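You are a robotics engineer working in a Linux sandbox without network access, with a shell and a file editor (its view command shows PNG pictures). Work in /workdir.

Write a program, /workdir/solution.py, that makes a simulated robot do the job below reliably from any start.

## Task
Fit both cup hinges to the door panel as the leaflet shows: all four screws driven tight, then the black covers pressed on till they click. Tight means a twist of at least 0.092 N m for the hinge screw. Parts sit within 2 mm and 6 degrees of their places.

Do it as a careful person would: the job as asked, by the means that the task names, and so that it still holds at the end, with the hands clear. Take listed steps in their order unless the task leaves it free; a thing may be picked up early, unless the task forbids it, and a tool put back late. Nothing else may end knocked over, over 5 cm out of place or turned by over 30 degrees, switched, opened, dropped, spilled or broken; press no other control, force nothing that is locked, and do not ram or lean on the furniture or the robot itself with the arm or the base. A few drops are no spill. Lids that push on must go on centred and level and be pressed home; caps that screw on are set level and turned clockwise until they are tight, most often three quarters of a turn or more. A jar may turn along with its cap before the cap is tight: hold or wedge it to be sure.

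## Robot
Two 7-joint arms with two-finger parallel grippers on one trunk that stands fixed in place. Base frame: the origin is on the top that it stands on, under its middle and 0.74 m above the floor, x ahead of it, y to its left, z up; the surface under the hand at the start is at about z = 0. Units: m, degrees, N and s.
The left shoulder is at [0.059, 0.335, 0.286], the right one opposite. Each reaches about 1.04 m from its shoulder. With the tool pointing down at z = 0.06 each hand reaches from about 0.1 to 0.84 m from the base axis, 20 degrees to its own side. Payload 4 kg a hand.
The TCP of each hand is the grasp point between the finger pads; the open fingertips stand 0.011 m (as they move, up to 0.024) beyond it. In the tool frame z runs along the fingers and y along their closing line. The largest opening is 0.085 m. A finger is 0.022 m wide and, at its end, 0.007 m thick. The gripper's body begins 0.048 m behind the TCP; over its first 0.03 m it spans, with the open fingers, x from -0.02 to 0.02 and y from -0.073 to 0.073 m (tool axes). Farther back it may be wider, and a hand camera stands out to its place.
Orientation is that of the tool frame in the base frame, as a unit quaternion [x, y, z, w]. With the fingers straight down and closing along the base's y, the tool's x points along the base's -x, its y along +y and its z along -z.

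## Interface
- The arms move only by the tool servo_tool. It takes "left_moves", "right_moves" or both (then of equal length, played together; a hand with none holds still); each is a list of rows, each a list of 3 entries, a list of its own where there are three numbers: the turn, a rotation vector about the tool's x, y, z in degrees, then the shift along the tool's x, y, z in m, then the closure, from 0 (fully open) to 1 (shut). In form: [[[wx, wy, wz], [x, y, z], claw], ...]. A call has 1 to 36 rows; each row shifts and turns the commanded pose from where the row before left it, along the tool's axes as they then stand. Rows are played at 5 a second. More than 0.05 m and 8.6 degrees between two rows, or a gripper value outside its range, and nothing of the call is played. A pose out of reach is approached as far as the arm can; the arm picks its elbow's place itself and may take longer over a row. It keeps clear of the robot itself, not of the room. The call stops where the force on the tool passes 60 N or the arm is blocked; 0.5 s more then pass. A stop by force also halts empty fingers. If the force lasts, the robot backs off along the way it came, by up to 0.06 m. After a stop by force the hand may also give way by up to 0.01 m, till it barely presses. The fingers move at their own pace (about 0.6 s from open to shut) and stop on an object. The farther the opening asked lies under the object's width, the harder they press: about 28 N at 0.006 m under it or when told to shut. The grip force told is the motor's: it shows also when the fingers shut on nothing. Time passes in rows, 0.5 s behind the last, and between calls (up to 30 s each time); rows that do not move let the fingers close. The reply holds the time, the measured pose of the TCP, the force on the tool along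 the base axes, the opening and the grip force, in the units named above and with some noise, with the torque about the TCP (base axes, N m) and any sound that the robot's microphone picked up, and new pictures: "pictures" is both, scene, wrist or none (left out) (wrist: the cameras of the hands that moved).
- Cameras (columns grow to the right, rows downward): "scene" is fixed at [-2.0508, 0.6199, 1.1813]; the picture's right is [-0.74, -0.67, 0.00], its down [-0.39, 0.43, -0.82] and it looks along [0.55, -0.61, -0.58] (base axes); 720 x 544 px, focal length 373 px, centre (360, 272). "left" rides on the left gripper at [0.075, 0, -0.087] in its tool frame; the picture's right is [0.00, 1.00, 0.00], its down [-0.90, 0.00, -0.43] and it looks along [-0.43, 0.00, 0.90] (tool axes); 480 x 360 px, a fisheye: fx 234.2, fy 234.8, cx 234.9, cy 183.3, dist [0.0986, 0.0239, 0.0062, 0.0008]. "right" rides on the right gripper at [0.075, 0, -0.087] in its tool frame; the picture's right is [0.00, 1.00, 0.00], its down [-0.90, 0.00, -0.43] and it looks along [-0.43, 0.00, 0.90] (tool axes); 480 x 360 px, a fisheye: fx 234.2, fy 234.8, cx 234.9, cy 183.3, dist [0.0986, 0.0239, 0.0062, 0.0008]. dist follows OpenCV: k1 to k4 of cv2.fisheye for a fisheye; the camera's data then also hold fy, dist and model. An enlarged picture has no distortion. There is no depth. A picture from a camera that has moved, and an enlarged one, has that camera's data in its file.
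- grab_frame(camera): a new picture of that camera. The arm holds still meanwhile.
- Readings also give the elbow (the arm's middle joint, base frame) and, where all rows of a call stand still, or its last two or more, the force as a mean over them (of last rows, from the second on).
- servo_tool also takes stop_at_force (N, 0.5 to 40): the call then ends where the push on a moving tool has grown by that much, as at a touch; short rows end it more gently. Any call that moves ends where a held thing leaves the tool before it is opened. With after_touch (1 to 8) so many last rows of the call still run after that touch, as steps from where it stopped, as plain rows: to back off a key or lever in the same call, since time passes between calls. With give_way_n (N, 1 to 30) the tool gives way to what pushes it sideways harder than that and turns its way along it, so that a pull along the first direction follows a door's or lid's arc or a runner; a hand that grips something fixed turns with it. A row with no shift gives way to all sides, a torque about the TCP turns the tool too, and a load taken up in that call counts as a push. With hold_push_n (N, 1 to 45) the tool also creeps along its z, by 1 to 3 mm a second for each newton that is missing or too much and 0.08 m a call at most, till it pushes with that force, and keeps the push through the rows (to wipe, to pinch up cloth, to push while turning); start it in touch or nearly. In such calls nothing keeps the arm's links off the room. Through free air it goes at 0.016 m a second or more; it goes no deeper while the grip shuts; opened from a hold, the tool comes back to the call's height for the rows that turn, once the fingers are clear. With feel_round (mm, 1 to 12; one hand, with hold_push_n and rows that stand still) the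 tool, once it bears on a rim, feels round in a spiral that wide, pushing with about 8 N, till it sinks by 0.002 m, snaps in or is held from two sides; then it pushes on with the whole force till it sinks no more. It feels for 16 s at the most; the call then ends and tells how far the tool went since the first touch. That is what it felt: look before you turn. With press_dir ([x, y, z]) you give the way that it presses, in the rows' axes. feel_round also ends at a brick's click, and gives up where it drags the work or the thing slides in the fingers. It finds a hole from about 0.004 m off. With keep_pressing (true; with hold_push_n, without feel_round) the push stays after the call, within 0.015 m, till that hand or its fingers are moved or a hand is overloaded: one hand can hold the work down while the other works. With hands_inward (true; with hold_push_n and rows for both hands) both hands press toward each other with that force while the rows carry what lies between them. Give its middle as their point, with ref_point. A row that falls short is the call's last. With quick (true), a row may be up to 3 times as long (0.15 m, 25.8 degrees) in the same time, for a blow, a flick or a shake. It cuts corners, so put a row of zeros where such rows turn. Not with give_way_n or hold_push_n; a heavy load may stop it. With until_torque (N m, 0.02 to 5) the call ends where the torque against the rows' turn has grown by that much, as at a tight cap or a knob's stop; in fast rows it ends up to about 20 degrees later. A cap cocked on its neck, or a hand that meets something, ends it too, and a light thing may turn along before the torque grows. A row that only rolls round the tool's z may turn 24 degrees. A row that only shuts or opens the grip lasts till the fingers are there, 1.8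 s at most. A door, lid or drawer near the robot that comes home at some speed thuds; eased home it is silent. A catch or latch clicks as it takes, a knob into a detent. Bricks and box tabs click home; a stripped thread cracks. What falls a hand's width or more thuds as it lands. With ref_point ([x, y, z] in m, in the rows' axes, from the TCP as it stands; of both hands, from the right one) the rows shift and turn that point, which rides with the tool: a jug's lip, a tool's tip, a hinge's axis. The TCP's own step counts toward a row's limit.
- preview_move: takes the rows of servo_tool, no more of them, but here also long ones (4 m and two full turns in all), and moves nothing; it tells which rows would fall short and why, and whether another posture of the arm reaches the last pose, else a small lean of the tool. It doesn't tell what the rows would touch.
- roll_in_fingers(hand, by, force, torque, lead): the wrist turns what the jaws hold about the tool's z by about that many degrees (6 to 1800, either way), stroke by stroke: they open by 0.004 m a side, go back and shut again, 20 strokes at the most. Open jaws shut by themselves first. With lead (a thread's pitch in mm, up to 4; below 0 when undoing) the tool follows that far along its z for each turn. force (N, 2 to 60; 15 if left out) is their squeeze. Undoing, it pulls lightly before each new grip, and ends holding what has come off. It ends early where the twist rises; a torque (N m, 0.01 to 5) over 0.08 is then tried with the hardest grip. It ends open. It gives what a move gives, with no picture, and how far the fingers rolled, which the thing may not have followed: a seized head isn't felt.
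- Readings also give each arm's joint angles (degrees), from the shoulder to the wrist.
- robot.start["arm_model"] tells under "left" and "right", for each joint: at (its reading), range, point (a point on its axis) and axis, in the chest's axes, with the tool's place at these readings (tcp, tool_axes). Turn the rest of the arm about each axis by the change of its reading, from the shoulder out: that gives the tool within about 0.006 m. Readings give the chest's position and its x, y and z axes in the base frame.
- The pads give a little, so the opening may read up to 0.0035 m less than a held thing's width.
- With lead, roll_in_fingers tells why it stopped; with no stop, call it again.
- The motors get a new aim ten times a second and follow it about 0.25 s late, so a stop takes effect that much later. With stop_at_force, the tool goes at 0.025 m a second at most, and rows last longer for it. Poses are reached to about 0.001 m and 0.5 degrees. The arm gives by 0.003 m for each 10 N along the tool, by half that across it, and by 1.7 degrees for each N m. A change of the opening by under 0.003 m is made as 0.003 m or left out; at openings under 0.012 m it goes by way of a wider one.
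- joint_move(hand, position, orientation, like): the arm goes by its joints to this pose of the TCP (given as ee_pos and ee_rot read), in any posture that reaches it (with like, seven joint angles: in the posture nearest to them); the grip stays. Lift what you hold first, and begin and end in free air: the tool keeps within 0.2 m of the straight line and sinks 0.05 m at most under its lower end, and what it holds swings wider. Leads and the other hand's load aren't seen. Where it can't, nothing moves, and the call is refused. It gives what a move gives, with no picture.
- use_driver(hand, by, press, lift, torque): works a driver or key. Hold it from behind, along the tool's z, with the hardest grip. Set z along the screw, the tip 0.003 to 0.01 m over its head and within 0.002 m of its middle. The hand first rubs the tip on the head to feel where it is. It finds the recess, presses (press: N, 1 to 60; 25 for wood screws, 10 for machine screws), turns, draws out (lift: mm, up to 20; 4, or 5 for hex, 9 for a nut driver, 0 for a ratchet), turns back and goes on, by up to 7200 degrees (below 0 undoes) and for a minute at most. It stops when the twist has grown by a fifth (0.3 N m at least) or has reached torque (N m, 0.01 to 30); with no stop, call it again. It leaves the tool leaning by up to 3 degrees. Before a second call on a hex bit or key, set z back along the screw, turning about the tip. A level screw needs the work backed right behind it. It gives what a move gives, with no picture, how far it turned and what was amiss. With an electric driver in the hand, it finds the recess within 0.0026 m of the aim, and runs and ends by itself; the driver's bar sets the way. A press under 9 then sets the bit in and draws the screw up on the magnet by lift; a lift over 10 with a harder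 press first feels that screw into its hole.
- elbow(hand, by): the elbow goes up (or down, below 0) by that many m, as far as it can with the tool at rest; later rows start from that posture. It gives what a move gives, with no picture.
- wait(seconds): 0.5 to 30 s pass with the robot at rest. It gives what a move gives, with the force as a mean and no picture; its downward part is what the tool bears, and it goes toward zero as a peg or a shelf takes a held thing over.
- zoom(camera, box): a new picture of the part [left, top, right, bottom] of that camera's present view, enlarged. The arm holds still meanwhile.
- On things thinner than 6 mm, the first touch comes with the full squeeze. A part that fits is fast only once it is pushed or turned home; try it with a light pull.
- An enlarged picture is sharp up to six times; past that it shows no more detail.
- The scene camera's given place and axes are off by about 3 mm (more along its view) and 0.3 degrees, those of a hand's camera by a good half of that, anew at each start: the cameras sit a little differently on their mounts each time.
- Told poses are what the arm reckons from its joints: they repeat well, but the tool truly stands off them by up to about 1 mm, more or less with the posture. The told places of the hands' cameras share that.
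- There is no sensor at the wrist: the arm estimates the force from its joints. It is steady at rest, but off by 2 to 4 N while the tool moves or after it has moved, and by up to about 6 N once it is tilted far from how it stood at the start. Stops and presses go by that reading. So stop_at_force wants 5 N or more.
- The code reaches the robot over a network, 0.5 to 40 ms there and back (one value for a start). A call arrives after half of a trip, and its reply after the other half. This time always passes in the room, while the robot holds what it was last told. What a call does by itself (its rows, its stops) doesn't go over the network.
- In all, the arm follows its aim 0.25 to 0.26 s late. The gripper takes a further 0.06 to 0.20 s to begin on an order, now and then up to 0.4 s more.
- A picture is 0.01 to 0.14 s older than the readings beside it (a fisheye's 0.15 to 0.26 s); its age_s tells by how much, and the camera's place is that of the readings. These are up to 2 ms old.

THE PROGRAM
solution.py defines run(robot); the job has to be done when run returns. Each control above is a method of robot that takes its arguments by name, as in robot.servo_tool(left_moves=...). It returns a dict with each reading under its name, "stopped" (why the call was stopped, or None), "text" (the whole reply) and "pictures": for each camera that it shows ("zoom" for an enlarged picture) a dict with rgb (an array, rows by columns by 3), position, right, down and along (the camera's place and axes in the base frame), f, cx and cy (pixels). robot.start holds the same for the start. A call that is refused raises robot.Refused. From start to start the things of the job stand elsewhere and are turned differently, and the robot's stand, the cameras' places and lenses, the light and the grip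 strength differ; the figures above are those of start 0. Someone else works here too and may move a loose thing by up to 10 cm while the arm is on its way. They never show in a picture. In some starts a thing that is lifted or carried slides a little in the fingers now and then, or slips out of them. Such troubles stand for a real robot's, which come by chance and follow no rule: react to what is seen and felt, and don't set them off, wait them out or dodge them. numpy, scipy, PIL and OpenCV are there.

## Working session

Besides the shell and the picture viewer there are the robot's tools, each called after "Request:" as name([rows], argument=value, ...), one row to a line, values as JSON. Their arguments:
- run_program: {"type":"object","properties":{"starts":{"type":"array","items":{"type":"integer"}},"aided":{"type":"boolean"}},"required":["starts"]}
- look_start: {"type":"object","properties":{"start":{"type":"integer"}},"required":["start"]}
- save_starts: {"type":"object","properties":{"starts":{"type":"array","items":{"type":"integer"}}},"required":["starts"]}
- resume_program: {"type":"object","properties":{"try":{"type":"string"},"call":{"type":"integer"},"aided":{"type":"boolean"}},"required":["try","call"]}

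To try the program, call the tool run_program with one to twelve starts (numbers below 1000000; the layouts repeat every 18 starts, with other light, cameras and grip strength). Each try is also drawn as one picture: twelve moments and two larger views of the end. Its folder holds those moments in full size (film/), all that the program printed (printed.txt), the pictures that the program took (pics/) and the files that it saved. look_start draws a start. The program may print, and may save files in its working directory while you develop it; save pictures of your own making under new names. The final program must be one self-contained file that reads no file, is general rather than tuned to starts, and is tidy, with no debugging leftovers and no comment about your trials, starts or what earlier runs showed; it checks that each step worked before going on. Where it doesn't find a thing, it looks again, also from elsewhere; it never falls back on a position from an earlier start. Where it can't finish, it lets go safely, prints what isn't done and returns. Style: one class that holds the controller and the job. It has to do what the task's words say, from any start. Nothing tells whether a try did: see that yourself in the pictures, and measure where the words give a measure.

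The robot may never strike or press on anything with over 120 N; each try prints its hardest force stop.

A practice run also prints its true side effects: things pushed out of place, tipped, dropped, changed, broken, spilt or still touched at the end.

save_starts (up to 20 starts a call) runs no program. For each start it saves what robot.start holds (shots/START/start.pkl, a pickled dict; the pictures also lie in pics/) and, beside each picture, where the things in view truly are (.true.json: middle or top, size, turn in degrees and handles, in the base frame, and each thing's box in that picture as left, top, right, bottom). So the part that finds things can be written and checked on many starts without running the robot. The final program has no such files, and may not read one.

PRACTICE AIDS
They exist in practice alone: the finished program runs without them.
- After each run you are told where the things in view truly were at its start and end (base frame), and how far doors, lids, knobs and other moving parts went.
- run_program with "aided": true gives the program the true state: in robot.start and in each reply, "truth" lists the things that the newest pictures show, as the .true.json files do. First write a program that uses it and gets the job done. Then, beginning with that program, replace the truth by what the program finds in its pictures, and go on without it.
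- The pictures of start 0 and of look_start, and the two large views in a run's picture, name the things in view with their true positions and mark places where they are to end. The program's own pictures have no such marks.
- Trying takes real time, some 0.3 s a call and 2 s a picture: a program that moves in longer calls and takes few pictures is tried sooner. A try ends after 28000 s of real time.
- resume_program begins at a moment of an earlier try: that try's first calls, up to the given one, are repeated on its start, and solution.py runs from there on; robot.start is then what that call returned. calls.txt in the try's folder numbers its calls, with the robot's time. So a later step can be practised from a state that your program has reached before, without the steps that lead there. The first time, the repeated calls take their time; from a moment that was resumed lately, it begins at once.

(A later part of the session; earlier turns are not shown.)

```bash
cd /workdir && sed -n 520,900p src/f_job.py
```

```text
        for grasp_, hand in product(model.grasps, HANDS):
            if final and not grasp_.final:
                continue
            tool, spread = frame @ inverse(grasp_.hold), hand_spheres(grasp_.opening)
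            way = np.array([shifted(tool, UP * model.hover * part) for part in (1, 0.5, 0)])
            cost = strain(self.arms[hand], way[None], np.vstack([spread, hand_spheres(grasp_.width)]), boxes)[0]
            if cost < np.inf:
                laden = np.vstack([hand_spheres(grasp_.width), load_spheres(model, grasp_.hold)])
                options += [Item(hand=hand, thing=thing, grasp=grasp_, goal=goal, cost=grasp_.cost + cost + more,
                                 stops=[(way[0], spread, all_boxes), (entry, laden, boxes)])
                            for goal, entry, more in self.arrivals(hand, grasp_, grasp_.hold, goals(grasp_.hold), boxes)]
        return options

    def rests(self, model):
        """Goals that set a part down on a free place of the panel."""
        frames, boxes = [], self.obstacles(self.panel, self.stand)
        for x, y in product((-0.055, -0.01), (-0.09, 0, 0.09)):
            point = apply(self.panel.frame, (x, y, PANEL_TOP))
            if gaps(np.array([[*point, 0.04]]), boxes, 0)[0] > 0:
                frames += [placed(point, yaw) @ model.rest for yaw in range(0, 360, 30)]
        return [Item(frame=frame, cost=0, way=[UP * model.hover, UP * 2 * MM]) for frame in frames]

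    def pick(self, model):
        """The loose part to take next; looks for one if none is known. A screw is too small
        to be sure of from afar."""
        def promise(part):
            return part.score * 0.4 ** part.misses

        for looks in range(12):
            if self.missed_at:
                self.search([self.missed_at.pop()])
            if max(map(promise, self.loose(model)), default=0) < (0.14 if looks % 4 == 3 else 0.03):
                self.search(self.survey_spots())
            if not self.loose(model):
                break
            thing = max(self.loose(model), key=promise)
            if model is not SCREW or thing.examined:
                return thing
            thing.score *= 0.8
            self.look_at(apply(thing.frame, model.middle), (0.16, 0.19, 0.24), 17, range(0, 360, 30))
            if self.locate(thing):
                return thing
        raise Trouble(f'no loose {model.name} was found')

    def relay(self, thing, goals=None):
        """The option to move a thing onto the panel, so that it lies well for the goals, if any."""
        rests = self.rests(thing.model)
        for rest in rests if goals else ():
            rest.cost = min((option.cost for option in self.transfers(thing, rest.frame, goals, True)), default=np.inf)
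        rests = [rest for rest in rests if rest.cost < np.inf]
        return self.plan(self.transfers(thing, thing.frame, lambda hold: rests, False)) if rests else None

    def make_room(self, thing):
        """The option to move a loose part that hems a thing in."""
        near = [other for model in (HINGE, COVER) for other in self.loose(model)
                if other is not thing and difference(other.frame, thing.frame)[0] < 0.1]
        return near and self.relay(min(near, key=lambda other: difference(other.frame, thing.frame)[0]))

    def fetch(self, model, goals):
        """Takes up a part so that it can be brought to one of the goals. Where it lies badly for
        that, it is first set down on the panel in a better way."""
        for _ in range(5):
            if self.load:
                return
            thing = self.driver if model is DRIVER else self.pick(model)
            option = direct = self.plan(self.transfers(thing, thing.frame, goals, True))
            if model is not DRIVER and not (direct and direct.total < 5 + 2 * thing.moves):
                option = self.relay(thing, goals) or direct
            if model is not DRIVER and (not option or thing.misses % 3 == 2):
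                option = self.make_room(thing) or option
            if not option:
                thing.score *= 0.5
                break
            if self.take(option) and option is not direct:
                option.thing.moves += 1
                self.set_down([option.goal])
        if not self.load:
            raise Trouble(f'no way to take the {model.name} was found')

    def take(self, option):
        """Takes up a thing, unless a close look shows that it lies otherwise than was thought."""
        thing, grasp_, model, planned = option.thing, option.grasp, option.thing.model, option.thing.frame
        self.use(option.hand)
        self.grip(min(grasp_.opening, self.reading('opening')))
        self.travel(option.stops[0][0])
        self.grip(grasp_.opening)
        if not (self.locate_driver() if model is DRIVER else self.locate(thing)) or not alike(planned, thing.frame, 0.01, 12):
            return False
        target = thing.frame @ inverse(grasp_.hold)
        self.settle(shifted(target, UP * model.hover * (0.4 if model is SCREW else 0.9)), grasp_.spot, MM)
        self.feel(target[2, 3] + 2 * MM - self.tool()[2, 3], step=3 * MM)
        if self.tool()[2, 3] < target[2, 3] + 4 * MM:
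            self.settle(target, grasp_.spot, (0.35 if model is SCREW else 0.8) * MM)
            hold = shifted(grasp_.hold, (apply(inverse(self.tool()) @ target, grasp_.spot) - grasp_.spot) * [1, 0, 1])
            self.grip(0)
            if abs(self.reading('opening') - grasp_.width) < 2.5 * MM:
                self.load, thing.misses = Item(thing=thing, grasp=grasp_, taken=hold, hold=hold, misses=0), 0
                self.rise(model.hover, 0.008)
                return True
            self.grip(grasp_.opening)
        thing.misses += 1
        self.dead_ends.append(option.stops[0][0])
        self.rise(target[2, 3] + model.hover - self.tool()[2, 3])
        raise Trouble(f'the fingers did not get hold of the {model.name}')

    def bring(self, goals):
        """Carries the load to where the way in to the best of the goals begins. Gives that goal."""
        load, boxes, spheres = self.load, self.obstacles(), self.spheres(self.hand)
        option = self.plan([Item(hand=self.hand, goal=goal, cost=cost, stops=[(entry, spheres, boxes)])
                            for goal, entry, cost in self.arrivals(self.hand, load.grasp, load.hold, goals, boxes)])
        if option is None:
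            raise Trouble(f'no way to bring the {load.thing.model.name} was found')
        self.travel(option.stops[0][0])
        return option.goal

    def present(self, model, goals):
        """Fetches a part, brings it to one of the goals and makes sure how it is held. Gives the goal."""
        if self.load and not (self.load.thing.model.name == model.name and self.load.grasp.final):
            self.put_aside()
        self.fetch(model, goals)
        goal, planned = self.bring(goals(self.load.hold)), self.load.hold
        if not self.locate_load():
            self.put_aside()
            raise Trouble(f'the {model.name} did not sit well in the fingers')
        return goal if difference(planned, self.load.hold)[1] < 6 else self.bring(goals(self.load.hold))

    def height_over(self, frame, point=np.zeros(3)):
        return (apply(self.tool() @ self.load.hold, point) - apply(frame, point))[2]

    def hover(self, frame, height, point=np.zeros(3), tolerance=0.5 * MM):
        """Brings the load over a frame and down to a height, with its given point precisely in place.
        After setbacks it aims a little aside. Tells whether it got there without a touch."""
        aside = self.dice.uniform(-1, 1, 3) * [1, 1, 0] * min(self.setbacks, 4) * 0.25 * MM
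        target = shifted(frame @ inverse(self.load.hold), aside + UP * height)
        self.slide(shifted(target, UP * max(self.height_over(frame, point) - height, 0)), 0.012)
        if self.feel(height - self.height_over(frame, point)):
            return False
        self.settle(target, apply(self.load.hold, point), tolerance)
        return True

    def insert(self, frame, height, slack, tolerance, point=np.zeros(3), force=6):
        """Lowers the load from a height into its frame. If it stops short by more than the slack,
        it is lifted clear again."""
        if self.hover(frame, height, point, tolerance):
            self.feel(-height - 4 * MM, force, min(height / 6, 2 * MM))
        if self.height_over(frame, point) > slack:
            self.load.misses += 1
            self.rise(height + 0.01, 4 * MM)
            raise Trouble(f'the {self.load.thing.model.name} did not go in')

    def snapped(self):
        """Whether something was heard to snap on, and not to pop off again."""
        return self.sounds.rfind('snap') > self.sounds.rfind('pop')

    def press(self, force):
        """Pushes down until something snaps on or the push has a force, and then takes the push off."""
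        for _ in range(16):
            if not self.snapped() and self.reading('force')[2] < force:
                self.rise(-1.5 * MM)
        self.rise(max(self.reading('force')[2] - 3, 0) * 0.33 * MM)

    def release(self, spare, height):
        """Opens the fingers by so much and lifts them off. Gives the thing."""
        load, self.load = self.load, None
        load.thing.frame = self.tool() @ load.hold
        self.grip(load.grasp.width + spare)
        self.rise(height, 6 * MM)
        return load.thing

    def set_down(self, goals):
        goal, model = self.bring(goals), self.load.thing.model
        if self.hover(goal.frame, 4 * MM, tolerance=MM):
            self.feel(-(4.5 if model is SCREW else 8) * MM, 6, MM)
        vars(self.release(0.012, model.hover)).update(frame=goal.frame, examined=False)

    def put_aside(self):
        """Sets the load down on the panel or where it came from; the driver goes into its block."""
        thing = self.load.thing
        if thing is self.driver:
            self.return_driver()
        else:
            self.set_down(self.rests(thing.model) + [Item(frame=thing.frame, cost=2, way=[UP * thing.model.hover, UP * 2 * MM])])

    # ------------------------------------------------------------ the steps of the job

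    def fit_hinge(self, cup):
        def goals(hold):
            frame = self.panel.frame @ cup.seat
            aside = (frame @ inverse(hold))[:3, 1] * (0.06 if abs(hold[1, 1]) > 0.7 else 0.045)
            return [Item(frame=frame, cost=0, way=[side * aside + UP * 0.06, UP * 0.06, UP * 0.03, UP * 0]) for side in (-1, 1)]

        self.present(HINGE, goals)
        self.locate_panel(cup.seat @ placed(UP * (PANEL_TOP - CUP_FLOOR)))
        seat = self.panel.frame @ cup.seat
        self.insert(seat, PANEL_TOP - CUP_FLOOR + 3 * MM, 4 * MM, 0.55 * MM, force=8)
        hinge = self.release(0.02, HINGE.hover)
        view = self.closeup(apply(seat, UP * HINGE.level), HINGE.size)
        frame, score = best_fit(refine(HINGE, turned(seat, yaw) @ LEAN, [view], blurs=(5, 3, 1.5),
                                       others=[(PANEL, self.panel.frame)]) for yaw in (-6, 0, 6))
        hinge.model, hinge.frame = HINGE, frame
        if score < HINGE.sure or not alike(frame, seat @ LEAN, 3 * MM, 1.5 + 0.2 * self.setbacks):
            raise Trouble('the hinge does not sit true in its cup')
        cup.hinge, cup.seat = hinge, turned(cup.seat, wrap(heading(frame[:3, 0]) - heading(seat[:3, 0])))
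        self.fix(hinge, cup.seat @ LEAN)

    def stand_screw(self, hole):
        seat = self.flange(hole.cup, hole.y)

        def goals(hold):
            frames = [(turned(self.panel.frame @ seat @ STANDING, yaw), yaw) for yaw in range(-150, 181, 30)]
            return [Item(frame=frame, cost=(yaw / 120) ** 2, yaw=yaw,
                         way=[side * frame[:3, 1] * 0.03 + UP * 0.025, UP * 0.025, UP * 0])
                    for frame, yaw in frames for side in (-1, 1)]

        if hole.tried and not self.load:
            self.look_at(self.mouth(hole) + UP * 8 * MM, (0.18, 0.22), 12, range(0, 360, 30), (-30, 30))
            self.locate_panel(seat)
            if self.locate_screw(hole):
                return
            hole.tried = self.locate(self.add(SCREW, placed(self.mouth(hole)) @ SCREW.rest, certain=False))
        goal = self.present(SCREW, goals)
        entry, hole.tried = self.tool(), True
        self.locate_panel(seat)
        self.insert(turned(self.panel.frame @ seat @ STANDING, goal.yaw), 4.7 * MM, 1.7 * MM, 0.25 * MM, SCREW_TIP, 5)
        hole.screw = self.release(7 * MM, 0.025)
        self.slide(entry, 0.012)
        self.fix(hole.screw, seat @ STANDING)
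        self.locate_panel(seat)
        if not self.locate_screw(hole):
            raise Trouble('the screw did not stay in its hole')

    def drive_screw(self, hole):
        seat = self.flange(hole.cup, hole.y)

        def goals(hold):
            frames = [turned(self.panel.frame @ hole.screw.seat, yaw) for yaw in range(0, 360, 30)]
            return [Item(frame=frame, cost=0.5 * (1 + (frame @ inverse(hold))[0, 0]),
                         way=[UP * 0.035 - (frame @ inverse(hold))[:3, 0] * 0.018, UP * 0.012, -UP * 0.012])
                    for frame in frames]

        yaw = heading(self.present(DRIVER, goals).frame[:3, 0])
        self.locate_panel(seat)
        if not self.locate_screw(hole):
            raise Trouble('the screw is no longer in its hole')
        head = apply(hole.screw.frame, UP * 2.1 * MM)
        if not self.hover(placed(head, yaw), 7 * MM):
            self.rise(0.01)
            raise Trouble('the driver touched something on its way down')
        self.sounds = ''
        self.call('use_driver', hand=self.hand, by=7200, press=12, lift=5, torque=0.13)
        deepest, clicked = self.tool(), 'click' in self.sounds
        self.withdraw()
        self.locate_load()
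        if not clicked or (deepest @ self.load.hold)[2, 3] > (self.panel.frame @ seat @ DRIVEN)[2, 3] + 2 * MM:
            raise Trouble('the screw was not driven home')
        hole.tight = True
        self.fix(hole.screw, seat @ DRIVEN)
        self.fix(hole.cup.hinge, hole.cup.seat)

    def withdraw(self):
        """Eases the bit out of the screw, so that it doesn't lift the panel."""
        for _ in range(5):
            self.rise(2 * MM, MM)
        self.rise(0.03, 0.005)

    def return_driver(self):
        home = self.block.frame @ DRIVER.rest
        aside = -(home @ inverse(self.load.hold))[:3, 0] * 0.025
        self.bring([Item(frame=home, cost=0, way=[aside + UP * 0.1, UP * 0.08, UP * 0])])
        self.locate_load()
        frame, score = match(BLOCK, self.block.frame, self.closeup(apply(self.block.frame, UP * BLOCK.level), BLOCK.size), 0.02)
        if score < BLOCK.sure:
            spots = [self.block.frame[:2, 3] + shift for shift in ((0, 0), (-0.08, 0), (0, -0.08))]
            self.block.frame = self.find(BLOCK, spots, BLOCK.level, 2 * MM, 0.3)[0]
            raise Trouble('the tool block is not where it was seen')
        self.block.frame = frame
        self.insert(frame @ DRIVER.rest, 0.07, 6 * MM, 0.6 * MM, force=10)
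        self.release(0.03, 0.06)
        self.move_block(frame)

    def fit_cover(self, cup):
        seat = self.flange(cup)

        def goals(hold):
            frame = self.panel.frame @ seat
            back = -frame[:3, 0] * 0.012
            return [Item(frame=turned(frame, yaw), yaw=yaw, cost=0.5 * (1 + (turned(frame, yaw) @ inverse(hold))[0, 0]),
                         way=[back + UP * 0.075, back + UP * 0.02, UP * 0.011, UP * 0]) for yaw in (0, 180)]

        for sighting in self.loose(SCREW):
            self.things.remove(sighting)
        goal = self.present(COVER, goals)
        self.locate_panel(seat)
        frame = turned(self.panel.frame @ seat @ placed(COVER_AIMS[cup.presses % len(COVER_AIMS)]), goal.yaw)
        self.slide(shifted(frame @ inverse(self.load.hold), goal.way[1]), 0.012)
        self.insert(frame, 4 * MM, 3.5 * MM, 0.3 * MM)
        self.hover(frame, self.height_over(frame), tolerance=0.3 * MM)
        cup.presses, self.sounds = cup.presses + 1, ''
        self.press(25)
        cover = self.release(0.019, 0.025)
        cover.frame = shifted(frame, UP * 1.5 * MM)
        if not self.snapped():
            self.press_from_above()
        self.feel(0.06, 15, 6 * MM)
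        if not self.snapped():
            raise Trouble('the cover did not click')
        cup.cover = cover
        self.fix(cover, seat)

    def press_from_above(self):
        """Presses on a cover with the fingertips; between the pads it slides under a hard push."""
        self.grip(0.046)
        self.feel(-0.02, 6, 2 * MM)
        self.press(32)

    def wake(self):
        """Lifts both hands clear, parks them, and calibrates their cameras."""
        for self.hand in HANDS:
            x, _, z = self.tool()[:3, 3]
            self.rise(max(0.33 - z, 0), 0.03)
            self.slide(shifted(self.tool(), (min(0.45 - x, 0), 0, 0)), 0.03)
        for self.hand in HANDS[::-1]:
            self.parked = False
            self.park()
            self.calibrate()
        self.awake = True

    def steps_left(self):
        """What remains to do, in its order, as (description, method, arguments)."""
        steps = [] if self.awake else [('get the arms ready', self.wake, ())]
        steps += [] if self.driver else [('find the panel and the parts', self.survey, ())]
        steps += [(f'fit {cup.name}', self.fit_hinge, (cup,)) for cup in self.cups if not cup.hinge]
        standing = [(f'set {hole.name}', self.stand_screw, (hole,)) for hole in self.holes if not hole.screw]
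        driving = [(f'tighten {hole.name}', self.drive_screw, (hole,)) for hole in self.holes if not hole.tight]
        if self.load and self.load.thing is self.driver and (standing or not driving):
            steps.append(('put the driver back', self.return_driver, ()))
        return steps + standing + driving + [(f'press the cover on {cup.name}', self.fit_cover, (cup,))
                                             for cup in self.cups if not cup.cover]

    def let_go(self):
        """Sets the load down right where it is, by touch, and lifts the hand clear."""
        self.feel(-self.tool()[2, 3])
        self.miss(self.release(0.015, 0.08), self.tool()[:3, 3])

    def start_afresh(self, finally_=False):
        """Frees the hand and takes the arm back to its plain posture. The driver, which can't stand
        by itself, is only let go of outside its block at the very end."""
        if self.load:
            self.attempt('put the load aside', self.put_aside)
        if self.load and (finally_ or self.load.thing is not self.driver):
            self.let_go()
        if not self.load:
            self.park()

    def attempt(self, description, step, arguments=()):
        try:
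            step(*arguments)
        except Trouble as trouble:
            print(f'Trying to {description}: {trouble}.')
            return False
        return True

    def run(self):
        for _ in range(120):
            if not self.steps_left() or self.setbacks > 15:
                break
            if self.attempt(*self.steps_left()[0]):
                self.setbacks, self.dead_ends = 0, []
            else:
                self.setbacks += 1
                if self.setbacks % 4 == 0 or self.load and self.load.misses >= 2:
                    self.attempt('start afresh', self.start_afresh)
        self.attempt('clear the hands', self.start_afresh, (True,))
        for description, _, _ in self.steps_left():
            print(f'Not done: {description}.')


def run(robot):
    HingeFitter(robot).run()
```

```bash
cd /workdir && cat src/e_room.py && cat src/c_shapes.py
```

```text
# ---------------------------------------------------------------- room to move

def hand_spheres(opening):
    """Spheres (x, y, z, radius) in the tool's frame that fill the fingers, wrist and camera."""
    half, end = opening / MM / 2, pad_end(opening) / MM
    finger = [(x, half + 3.5, end - back, 3.5) for x in (-7.5, 0, 7.5) for back in (3.5, 11, 19, 27)]
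    finger += [(0, half + 8, end - 32, 10), (0, half + 18, end - 48, 15), (0, half / 2 + 8, end - 62, 20),
               (0, half / 2 + 40, -72, 16)]
    body = [(0, 0, -100, 39), (0, 0, -130, 42), (0, 0, -165, 45), (0, 0, -200, 45), (0, 0, -235, 45),
            (0, 0, -270, 46), (0, 0, -310, 50), (82, 0, -102, 25), (50, 0, -125, 25)]
    return np.array(finger + [(x, -y, z, radius) for x, y, z, radius in finger] + body) * MM


def load_spheres(model, hold):
    """Points all over a held thing's boxes, as spheres in the tool's frame."""
    points = [point for low, high in model.boxes for point in
              product(*[np.linspace(a, b, int((b - a) / 0.025) + 2) for a, b in zip(low, high)])]
    return np.column_stack([apply(hold, points), np.zeros(len(points))])


def carried(frames, spheres):
    """The spheres of a tool at each of its frames."""
    centres = spheres[:, :3] @ frames[..., :3, :3].swapaxes(-1, -2) + frames[..., None, :3, 3]
    return np.concatenate([centres, np.broadcast_to(spheres[:, 3:], centres.shape[:-1] + (1,))], -1)


def link_spheres(shoulder, elbow, wrist):
    """Spheres along the upper arm and the forearm."""
    centres = np.stack([a + (b - a) * part for a, b in ((shoulder, elbow), (elbow, wrist))
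                        for part in (0.4, 0.6, 0.8, 1.0)], -2)
    return np.concatenate([centres, np.full(centres.shape[:-1] + (1,), 0.048)], -1)


def boxes_of(things):
    return [(shifted(thing.frame, thing.frame[:3, :3] @ (low + high) / 2), (high - low) / 2)
            for thing in things for low, high in thing.model.boxes]


def gaps(spheres, boxes, margin):
    """How far each sphere is from the nearest box; boxes over margin below it don't count."""
    flat = spheres.reshape(-1, 4)
    result, bottom = np.full(len(flat), 1.0), flat[:, 2] - flat[:, 3] - margin
    for frame, half in boxes:
        near = np.flatnonzero(bottom < frame[2, 3] + np.abs(frame[2, :3]) @ half)
        outside = np.abs((flat[near, :3] - frame[:3, 3]) @ frame[:3, :3]) - half
        distance = np.linalg.norm(np.maximum(outside, 0), axis=1) + np.minimum(outside.max(1, initial=-1), 0)
        result[near] = np.minimum(result[near], distance - flat[near, 3])
    return result.reshape(spheres.shape[:-1])


def screened(point, eye, boxes, margin):
    """Whether one of the boxes, grown by the margin, holds a point or hides it from the eye."""
    bodies = [np.column_stack([np.vstack([np.eye(3), -np.eye(3)]), -np.tile(half + margin, 2)]) @ inverse(frame)
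              for frame, half in boxes]
    return hidden(point[None], eye, bodies)[0]


def strain(arm, frames, spheres, boxes):
    """The cost of each row of tool frames for an arm with its elbow up: infinite where one of them
    is out of reach or has no room, and high near the limits of the joints."""
    upper, fore, last = arm.lengths
    wrist = frames[..., :3, 3] - last * frames[..., :3, 2]
    reach, along = np.linalg.norm(wrist - arm.shoulder, axis=-1, keepdims=True), unit(wrist - arm.shoulder)
    foot = np.minimum((upper ** 2 - fore ** 2 + reach ** 2) / (2 * reach), upper)
    elbow = arm.shoulder + along * foot + unit(UP - along * along[..., 2:]) * np.sqrt(upper ** 2 - foot ** 2)
    forearm = np.einsum('...i,...ij', unit(wrist - elbow), frames[..., :3, :3])
    bend, roll, reach = np.degrees(np.arccos(forearm[..., 2])), np.abs(heading(forearm)), reach[..., 0]
    cost = (((reach - 0.5) / 0.22) ** 4 + (np.maximum(roll - 135, 0) / 30) ** 2
            + (np.maximum(np.abs(bend - 62) - 35, 0) / 18) ** 2)
    cost = np.where((reach > 0.26) & (reach < 0.715) & (bend < 120), cost, np.inf).max(1)
    near = np.isfinite(cost)
    spheres = np.concatenate([carried(frames[near], spheres), link_spheres(arm.shoulder, elbow[near], wrist[near])], 2)
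    gap = gaps(spheres, boxes + arm.fence, 0).min((1, 2), initial=1)
    cost[near] += np.where(gap < 0, np.inf, 3 * np.maximum(1 - gap / (8 * MM), 0) ** 2)
    return cost


def path(centre, start, goal, height, bend, haste, count):
    """Tool poses from start to goal: up to the height, across, and down again. With bend they go
    round the centre, with haste the tool hangs straight on the way. The first and the last five
    are on the upright legs."""
    ends = np.array([start, goal])
    ends[:, 2] = np.maximum(ends[:, 2], height)
    across, offsets = np.linspace(*ends, count + 1), ends[:, :2] - centre[:2]
    part = np.linspace(0, 1, count + 1) ** (1 + haste)
    across[:, 4] = start[4] * part[::-1] + goal[4] * part
    if bend:
        radius = np.linspace(*np.linalg.norm(offsets, axis=1), count + 1)
        angle = np.radians(np.linspace(*heading(offsets), count + 1))
        across[:, :2] = centre[:2] + (radius * [np.cos(angle), np.sin(angle)]).T
    return np.vstack([np.linspace(start, ends[0], 6)[:-1], across, np.linspace(ends[1], goal, 6)[1:]])


def route(arm, joints, start, goal, spheres, boxes):
    """The best way between two tool frames that keeps the arm inside its limits and clear of
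    the boxes: its frames, its cost and the joint angles at its end. None if there is no way.
    Wrist and links that are near a box at the start need only come no nearer."""
    start, goal = tool_pose(start), tool_pose(goal)
    turn = wrap(goal[3] - start[3])
    for winding in (turn, turn - np.copysign(360, turn)):
        goal[3] = start[3] + winding
        count = int(max(np.linalg.norm(goal[:3] - start[:3]) / 0.025, np.linalg.norm(goal[3:] - start[3:]) / 7.5)) + 1
        poses = np.array([path(arm.shoulder, start, goal, min(start[2], goal[2]) + rise, bend, haste, count)
                          for rise in (0, 0.025, 0.06, 0.12, 0.2, 0.3) for bend in (True, False)
                          for haste in ((0, 2) if max(abs(start[4]), abs(goal[4])) > 30 and count > 8 else (0,))])
        frames = tool_frames(poses)
        angles, places, misses = follow(arm, np.tile(joints, (len(poses), 1)), frames)
        slack = np.degrees(np.minimum(angles - arm.limits[:, 0], arm.limits[:, 1] - angles)).min(2)
        able = (slack >= min(3, slack[0, 0] - 0.5)).all(1) & (misses < 0.01).all(1)
        if not able.any():
            continue
        frames, angles, slack = frames[able], angles[able], slack[able]
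        links = link_spheres(arm.shoulder, places[able][..., 3, :], places[able][..., 5, :])
        body = np.concatenate([carried(frames, spheres), links], 2)
        gap = gaps(body, boxes + arm.fence, 0.025)
        margins = np.minimum(np.minimum(np.arange(count + 1), np.arange(count, -1, -1)) + 1, 4) * 3 * MM
        needed = np.concatenate([[min(gap[0, 0].min() - MM, 0)] * 5, margins, [0] * 5])[:, None]
        needed = np.where(body[0, 0, :, 3] > 0.03, np.minimum(needed, gap[0, 0] - MM), needed)
        cost = (np.linalg.norm(np.diff(frames[..., :3, 3], axis=1), axis=2).sum(1)
                + 0.05 * np.abs(np.diff(angles, axis=1)).sum((1, 2))
                + 0.5 * np.maximum(1 - gap[:, 5:-5].min((1, 2)) / 0.025, 0)
                + np.maximum(1 - slack[:, 5:].min(1) / 20, 0) ** 2 + 2 * np.maximum(1 - slack[:, -1] / 25, 0) ** 2
                + (angles[:, -1, 2] / 1.5) ** 4 + 3 * np.clip(1 - angles[:, 5:, 5].min(1) / 0.4, 0, 1) ** 2)
        cost[(gap < needed).any((1, 2))] = np.inf
        if np.isfinite(cost.min()):
            return Item(frames=frames[cost.argmin()], cost=cost.min(), joints=angles[cost.argmin(), -1])
    return None


# ---------------------------------------------------------------- ways to hold the parts

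def grasp(model, point, yaw, pitch, spot, width, opening, cost, final=True):
    """A hold in which a point of the resting part, given from its place on the table, lies at a
    spot of the tool. Only a final one serves to fit the part; the others can set it aside."""
    hold = placed(spot) @ inverse(tool_frames([*point, yaw, pitch])) @ model.rest
    return Item(hold=hold, spot=np.array(spot), width=width * MM, opening=opening * MM, cost=cost, final=final)


def low_spot(depth, pitch, width, aside=0):
    """The spot of the pads that lies depth over their lowest point: at their end or corner."""
    inset = depth / (abs(np.sin(np.radians(pitch))) + np.cos(np.radians(pitch)))
    return np.array([-np.sign(pitch) * (11 - inset) if pitch else aside, 0, pad_end(width * MM) / MM - inset]) * MM


PITCHES = (0, 20, -20, 40, -35, 60)
HEAD = SCREW.rest[:3, 3]

# A part is approached from and lifted to its hover. In the fingers it is looked at in its details
# (point, size); it may have slid down by its play, swung between the pads, and moved with its freedom.
vars(HINGE).update(hover=0.065, details=[((0, 0, 0.008), 0.05)], play=0.046, swing=28, freedom='xyzY', grasps=[
    grasp(HINGE, (POST_X * MM, 0, 0.042), yaw, pitch, (0, 0, 0.01), width, 38, abs(yaw) / 150 + abs(pitch) / 25)
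    for yaw, width in ((0, 16.9), (90, 12.7), (-90, 12.7), (180, 16.9)) for pitch in PITCHES])
vars(COVER).update(hover=0.04, details=[((0, 0, 0.006), 0.04)], play=0.008, swing=0, freedom='xyzY', grasps=[
    grasp(COVER, UP * 5 * MM, yaw, pitch, low_spot(3.5 if pitch else 3, pitch, width), width, width + 19,
          abs(pitch) / 40, width == 66 and not pitch)
    for yaw, width in ((0, 66), (90, 23), (-90, 23), (180, 66)) for pitch in PITCHES])
vars(DRIVER).update(hover=0.09, details=[((0, 0, 0.06), 0.05), ((0, 0, 0.205), 0.04)], play=0.024, swing=0,
                    freedom='xyzXY', grasps=[
    grasp(DRIVER, UP * 0.205, yaw, 0, (-2 * MM, 0, 0), 42, 72, 0) for yaw in (0, 180)])
vars(SCREW).update(hover=0.03, details=[(SCREW.middle, 0.02)], play=0.004, swing=0, freedom='yzX', grasps=[
    *[grasp(SCREW, HEAD, 0, pitch, low_spot(3.9, pitch, 8.9), 8.9, 20, abs(pitch - 62) / 20) for pitch in (54, 62, 70)],
    *[grasp(SCREW, HEAD, yaw, 0, low_spot(3.6, 0, 8.9, aside), 8.9, 18, 0.4, False)
      for yaw in (0, 180) for aside in (-7, 7)],
    *[grasp(SCREW, HEAD, yaw + skew, pitch, low_spot(3.6, pitch, 8.9), 8.9, 24 if skew else 18,
            abs(pitch) / 40 + abs(skew) / 20, False)
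      for yaw in (0, 180) for pitch in PITCHES for skew in (0, -30, 30)],
    *[grasp(SCREW, UP * 3.5 * MM, yaw, pitch, low_spot(3, pitch, 16.5), 16.5, 27, 2 + abs(pitch) / 30, False)
      for yaw in (-90, 90) for pitch in (0, 20, -20)]])


def fallen_hinge(pitch, face):
    """A hinge that has tipped over, so that a face of its post is on top. It is taken by the post."""
    model = lying(HINGE, pitch, (face, 0, 35), size=0.065, hover=0.05)
    post = apply(model.rest, (POST_X * MM, 0, 0.045))
    model.grasps = [grasp(model, post, yaw, lean, low_spot(5, lean, 16.9), 16.9, 34, 0.3 - abs(lean) / 200)
                    for yaw in (0, 180) for lean in (0, 25, -25, 45, -45, 60)]
    return model


HINGES = [HINGE, fallen_hinge(91, 3.65), fallen_hinge(-109.5, 16.35)]

# A cover goes on within about a millimetre of its place; these offsets are tried in turn.
COVER_AIMS = np.array([(x - 0.4, y, 0) for y in (0, 1.2, -1.2) for x in (0, -1.2, 1.2)]) * MM

# ---------------------------------------------------------------- shapes (sizes in mm)

def rectangle(length, width, x=0.0, y=0.0):
    return np.array([[-1, -1], [1, -1], [1, 1], [-1, 1]]) * [length / 2, width / 2] + [x, y]


def circle(diameter, x=0.0, y=0.0, corners=32):
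    angles = np.arange(corners) * 2 * np.pi / corners
    return np.stack([np.cos(angles), np.sin(angles)], 1) * diameter / 2 + [x, y]


def at_height(outline, z):
    return np.column_stack([outline, np.full(len(outline), z)]) * MM


def solid(*layers):
    """The convex body round layers (outline, z): its faces, and its edges with their two normals."""
    corners = np.vstack([at_height(*layer) for layer in layers])
    hull = spatial.ConvexHull(corners)
    normals = hull.equations[:, :3]
    edges = [(*corners[np.delete(face, k)], normals[i], normals[j], normals[i] @ normals[j] < 0.8)
             for i, face in enumerate(hull.simplices) for k, j in enumerate(hull.neighbors[i])
             if j > i and normals[i] @ normals[j] < 0.9999]
    return Item(faces=np.unique(hull.equations.round(7), axis=0), edges=edges, weight=1.0, corners=corners)


def prism(outline, bottom, top):
    return solid((outline, bottom), (outline, top))


def loop(corners, normal=UP, weight=1.0):
    """A closed line, seen from the side that the normal points to."""
    edges = [(a, b, normal, normal, True) for a, b in zip(corners, np.roll(corners, 1, 0))]
    return Item(faces=None, edges=edges, weight=weight)


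def line(outline, z, weight=1.0):
    """A closed line on an upward face, such as the rim of a hole."""
    return loop(at_height(outline, z), UP, weight)


def sheet(width, foot, top, normal=UP):
    """The rim of a standing rectangle whose lower and upper edges run along y at (x, z)."""
    return loop(np.array([[x, side * width / 2, z] for (x, z), side in
                          ((foot, -1), (foot, 1), (top, 1), (top, -1))]) * MM, normal)


def thread(diameter, bottom, top, pitch, weight):
    """The ridges of a thread, as far as they face the eye."""
    turns = np.arange(0, (top - bottom) / pitch, 1 / 12)
    normals = np.array([direction(360 * turn) for turn in turns])
    corners = (normals * diameter / 2 + UP * (bottom + pitch * turns[:, None])) * MM
    edges = [(a, b, n, m, True) for a, b, n, m in zip(corners, corners[1:], normals, normals[1:])]
    return Item(faces=None, edges=edges, weight=weight)


def facets(diameter, bottom, top, weight):
    """Lines up a round wall, for the edges between its flats."""
    normals = [direction(angle) for angle in range(0, 360, 20)]
    edges = [(*[(n * diameter / 2 + UP * z) * MM for z in (bottom, top)], n, n, True) for n in normals]
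    return Item(faces=None, edges=edges, weight=weight)


def shape(spacing, *pieces, boxes=(), name='', share=0.7, **traits):
    """A model: points along all edges of the pieces to match, and boxes to keep clear of."""
    samples, solids = [], [piece for piece in pieces if piece.faces is not None]
    for piece in pieces:
        for a, b, first, second, sharp in piece.edges:
            count = int(np.ceil(np.linalg.norm(b - a) / (spacing * MM)))
            samples += [(a + (b - a) * (k + 0.5) / count, (b - a) / count, first, second, sharp,
                         piece.weight) for k in range(count)]
    points, steps, first, second, sharp, weights = map(np.array, zip(*samples))
    return Item(points=points, steps=steps, normals=(first, second), sharp=sharp, weights=weights,
                bodies=[piece.faces for piece in solids], corners=[piece.corners for piece in solids],
                middle=(points.min(0) + points.max(0)) / 2, name=name, share=share, **traits,
                boxes=extents(*boxes) or [(piece.corners.min(0), piece.corners.max(0)) for piece in solids])


def lying(model, pitch, middle, **traits):
    """The same part at rest on another side, with its middle over the origin and in its level."""
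    rest = placed(pitch=pitch)
    centre, lowest = apply(rest, np.array(middle) * MM), apply(rest, model.points)[:, 2].min()
    rest[:3, 3] = -centre[0], -centre[1], -lowest
    return Item(**{**vars(model), 'rest': rest, 'level': centre[2] - lowest, 'coarse': model, **traits})


def extents(*ranges):
    """Boxes, as their low and high corners, from their ranges in x, y and z."""
    return [np.reshape(numbers, (3, 2)).T * MM for numbers in ranges]


def room(*ranges):
    """A model that is only kept clear of."""
    return Item(name='', boxes=extents(*ranges))


def pad_end(opening):
    """How far the fingertips stand beyond the TCP; they swing on links."""
    return np.sqrt((57.49 * MM) ** 2 - (opening / 2 - 5.5 * MM) ** 2) - 33 * MM


@lru_cache(None)
def fingers(millimetres):
    """The model of both finger pads, in the tool's frame, at an opening."""
    end, angles = pad_end(millimetres * MM) / MM, np.radians(np.linspace(0, 90, 5))
    profile = [(side * (6.5 + 4.5 * np.cos(angle)), end - 4.5 + 4.5 * np.sin(angle))
               for side in (-1, 1) for angle in angles] + [(-11, end - 37.5), (11, end - 37.5)]
    return shape(1, *[solid(*[([(x, side * (millimetres / 2 + y)) for y in layer], z) for x, z in profile])
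                      for side in (-1, 1) for layer in ((0.15, 1.75), (1.75, 6.85))])


PANEL_TOP, CUP_FLOOR = 18 * MM, 6.5 * MM
CUPS = [(77.5, -85.0), (77.5, 85.0)]
FLANGE_X, HOLES_Y, POST_X = -9.5, (-22.5, 22.5), 10.0
PANEL = shape(2, prism(rectangle(200, 300), 0, 18), *[line(circle(35.4, x, y), 18, 2) for x, y in CUPS],
              *[line(circle(4.3, x + FLANGE_X, y + dy, 16), 18, 4) for x, y in CUPS for dy in HOLES_Y],
              name='panel')

# A loose thing has its frame at rest on a support. It is searched for in a level over that support,
# with a grain and in turns; a picture of its size shows it, and from an agreement of sure on it counts.
FOOT = [solid((circle(34.6), 0.5), (circle(35), 11.1)), line(circle(32.4), 11.1),
        prism(rectangle(17, 59.8, FLANGE_X), 11.5, 13.1),
        *[line(circle(5.7, FLANGE_X, y, 16), 13.1, 3) for y in HOLES_Y]]
POST = rectangle(12.7, 16.9, POST_X)
SPOTS = [loop(np.insert(circle(7.5, 0, z, 16), 0, 3.65, axis=1) * MM, direction(180)) for z in (40, 60.5)]
HINGE = shape(1, *FOOT, *SPOTS, solid((POST, 20.5), (POST, 74.3), (rectangle(11.2, 15.4, POST_X), 75)),
              name='hinge', rest=np.eye(4), level=13 * MM, grain=0.7 * MM, turns=range(0, 360, 6),
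              size=0.055, sure=0.27, coarse=shape(1, *FOOT))
COVER = shape(1, solid((rectangle(23, 66), 0), (rectangle(23, 66), 8.5), (rectangle(20, 63), 10)),
              name='cover', rest=np.eye(4), level=8 * MM, grain=0.7 * MM, turns=range(-90, 90, 5),
              size=0.05, sure=0.27)
SCREW = shape(0.4, solid((circle(8.9), -2.1), (circle(8.9), 0.8), (circle(7.1), 2.1)), line(circle(6.0), 2.1),
              solid((circle(4.6), -2.1), (circle(4.6), -13.3), (circle(3.8), -14.4)),
              thread(4.8, -13.3, -3.1, 0.5, 0.25), facets(8.95, -2.1, 0.8, 0.5),
              name='screw', rest=placed((6 * MM, 0, 4.4 * MM), pitch=79), level=4 * MM, grain=0.15 * MM,
              turns=range(0, 360, 10), size=0.026, sure=0.08, share=1)

CROSS = np.array([[x * a - y * b, x * b + y * a] for a, b in ((1, 0), (0, 1), (-1, 0), (0, -1))
                  for x, y in ((5.1, -1), (5.1, 1), (1, 1))])
HANDLE = solid(*[(np.vstack([circle(diameter, x, y, 12) for x, y in rectangle(32, 32)]), 167 + side * half)
                 for diameter, half in ((10, 48), (8.7, 50.5), (5, 52.3), (0.5, 53)) for side in (-1, 1)])
DRIVER = shape(1.5, HANDLE, line(CROSS, 220, 3), prism(circle(24), 86, 114), prism(circle(6.2), 16, 86),
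               solid((circle(1), 0), (circle(5), 6), (circle(5), 16)),
               *[sheet(26, (21 * side, 124), (21 * side, 190), np.array([side, 0, 0])) for side in (-1, 1)],
               name='driver', rest=placed(UP * 6 * MM), level=0.226, grain=0.6 * MM, turns=range(-45, 46, 5),
               size=0.07, sure=0.2)
BLOCK = shape(2, prism(rectangle(105, 70), 0, 70), line(circle(11), 70, 3),
              name='tool block', rest=np.eye(4), level=0.07, grain=MM, turns=range(-45, 46, 5), size=0.085, sure=0.2)

# Until it is screwed down, a hinge hangs on its flange and leans in the cup.
LEAN = placed((-MM, 0, 11.5 * MM), pitch=3) @ placed((MM, 0, -11.5 * MM))
STANDING, DRIVEN, SCREW_TIP = placed(UP * 13.3 * MM), placed(UP * 3.7 * MM), -UP * 14.4 * MM
LEANING_SCREWS = [lying(SCREW, pitch, SCREW_TIP / MM, sunk=sunk * MM) for pitch, sunk in ((32, 2), (46, 0.5), (60, 0))]

SCREW_BLOCK = shape(4, line(rectangle(40, 136), 16), *[line(circle(5, 0, y, 6), 16) for y in (-48, -16, 16, 48)],
                    boxes=[(-21, 21, -69, 69, 0, 16)])
LEAFLET = shape(12, sheet(420, (0, 0), (0, 327)), boxes=[(-2, 200, -213, 213, 0, 329)])
RACK = shape(8, sheet(193, (90, 13), (84, 155)),
             *[line(rectangle(5, length, 54 - 36 * k), 52) for k, length in enumerate((188, 188, 117, 117, 117))],
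             boxes=[(-110, 110, -63, 63, 0, 53), (12, 60, -98, 98, 0, 53), (80, 95, -101, 101, 0, 157)])
HAND_TOOLS = room((-190, 30, 58, 102, 0, 33))
WALL = room((0, 500, -2000, 2000, 0, 1500))
UNSEEN = room((-500, 1500, -2000, 0, 0, 268))
UPPER_ARM = room(*[(-a, a, -b, b, 230, 750) for a, b in ((82, 34), (34, 82), (62, 62))])
STAND = room((-1000, 1500, -2000, 2000, -100, 0), (-120, 74, -30, 30, 82, 102), (-42, 42, -33, 33, 0, 82),
             (-16, 16, -16, 16, 0, 250), (-28, 28, -28, 28, 250, 900),
             *[(x - a, x + a, y - b, y + b, 0, top) for x, y, top in ((0, 0, 50), (60, 330, 340), (60, -330, 340))
               for a, b in ((51, 20), (20, 51), (38, 38))])
```

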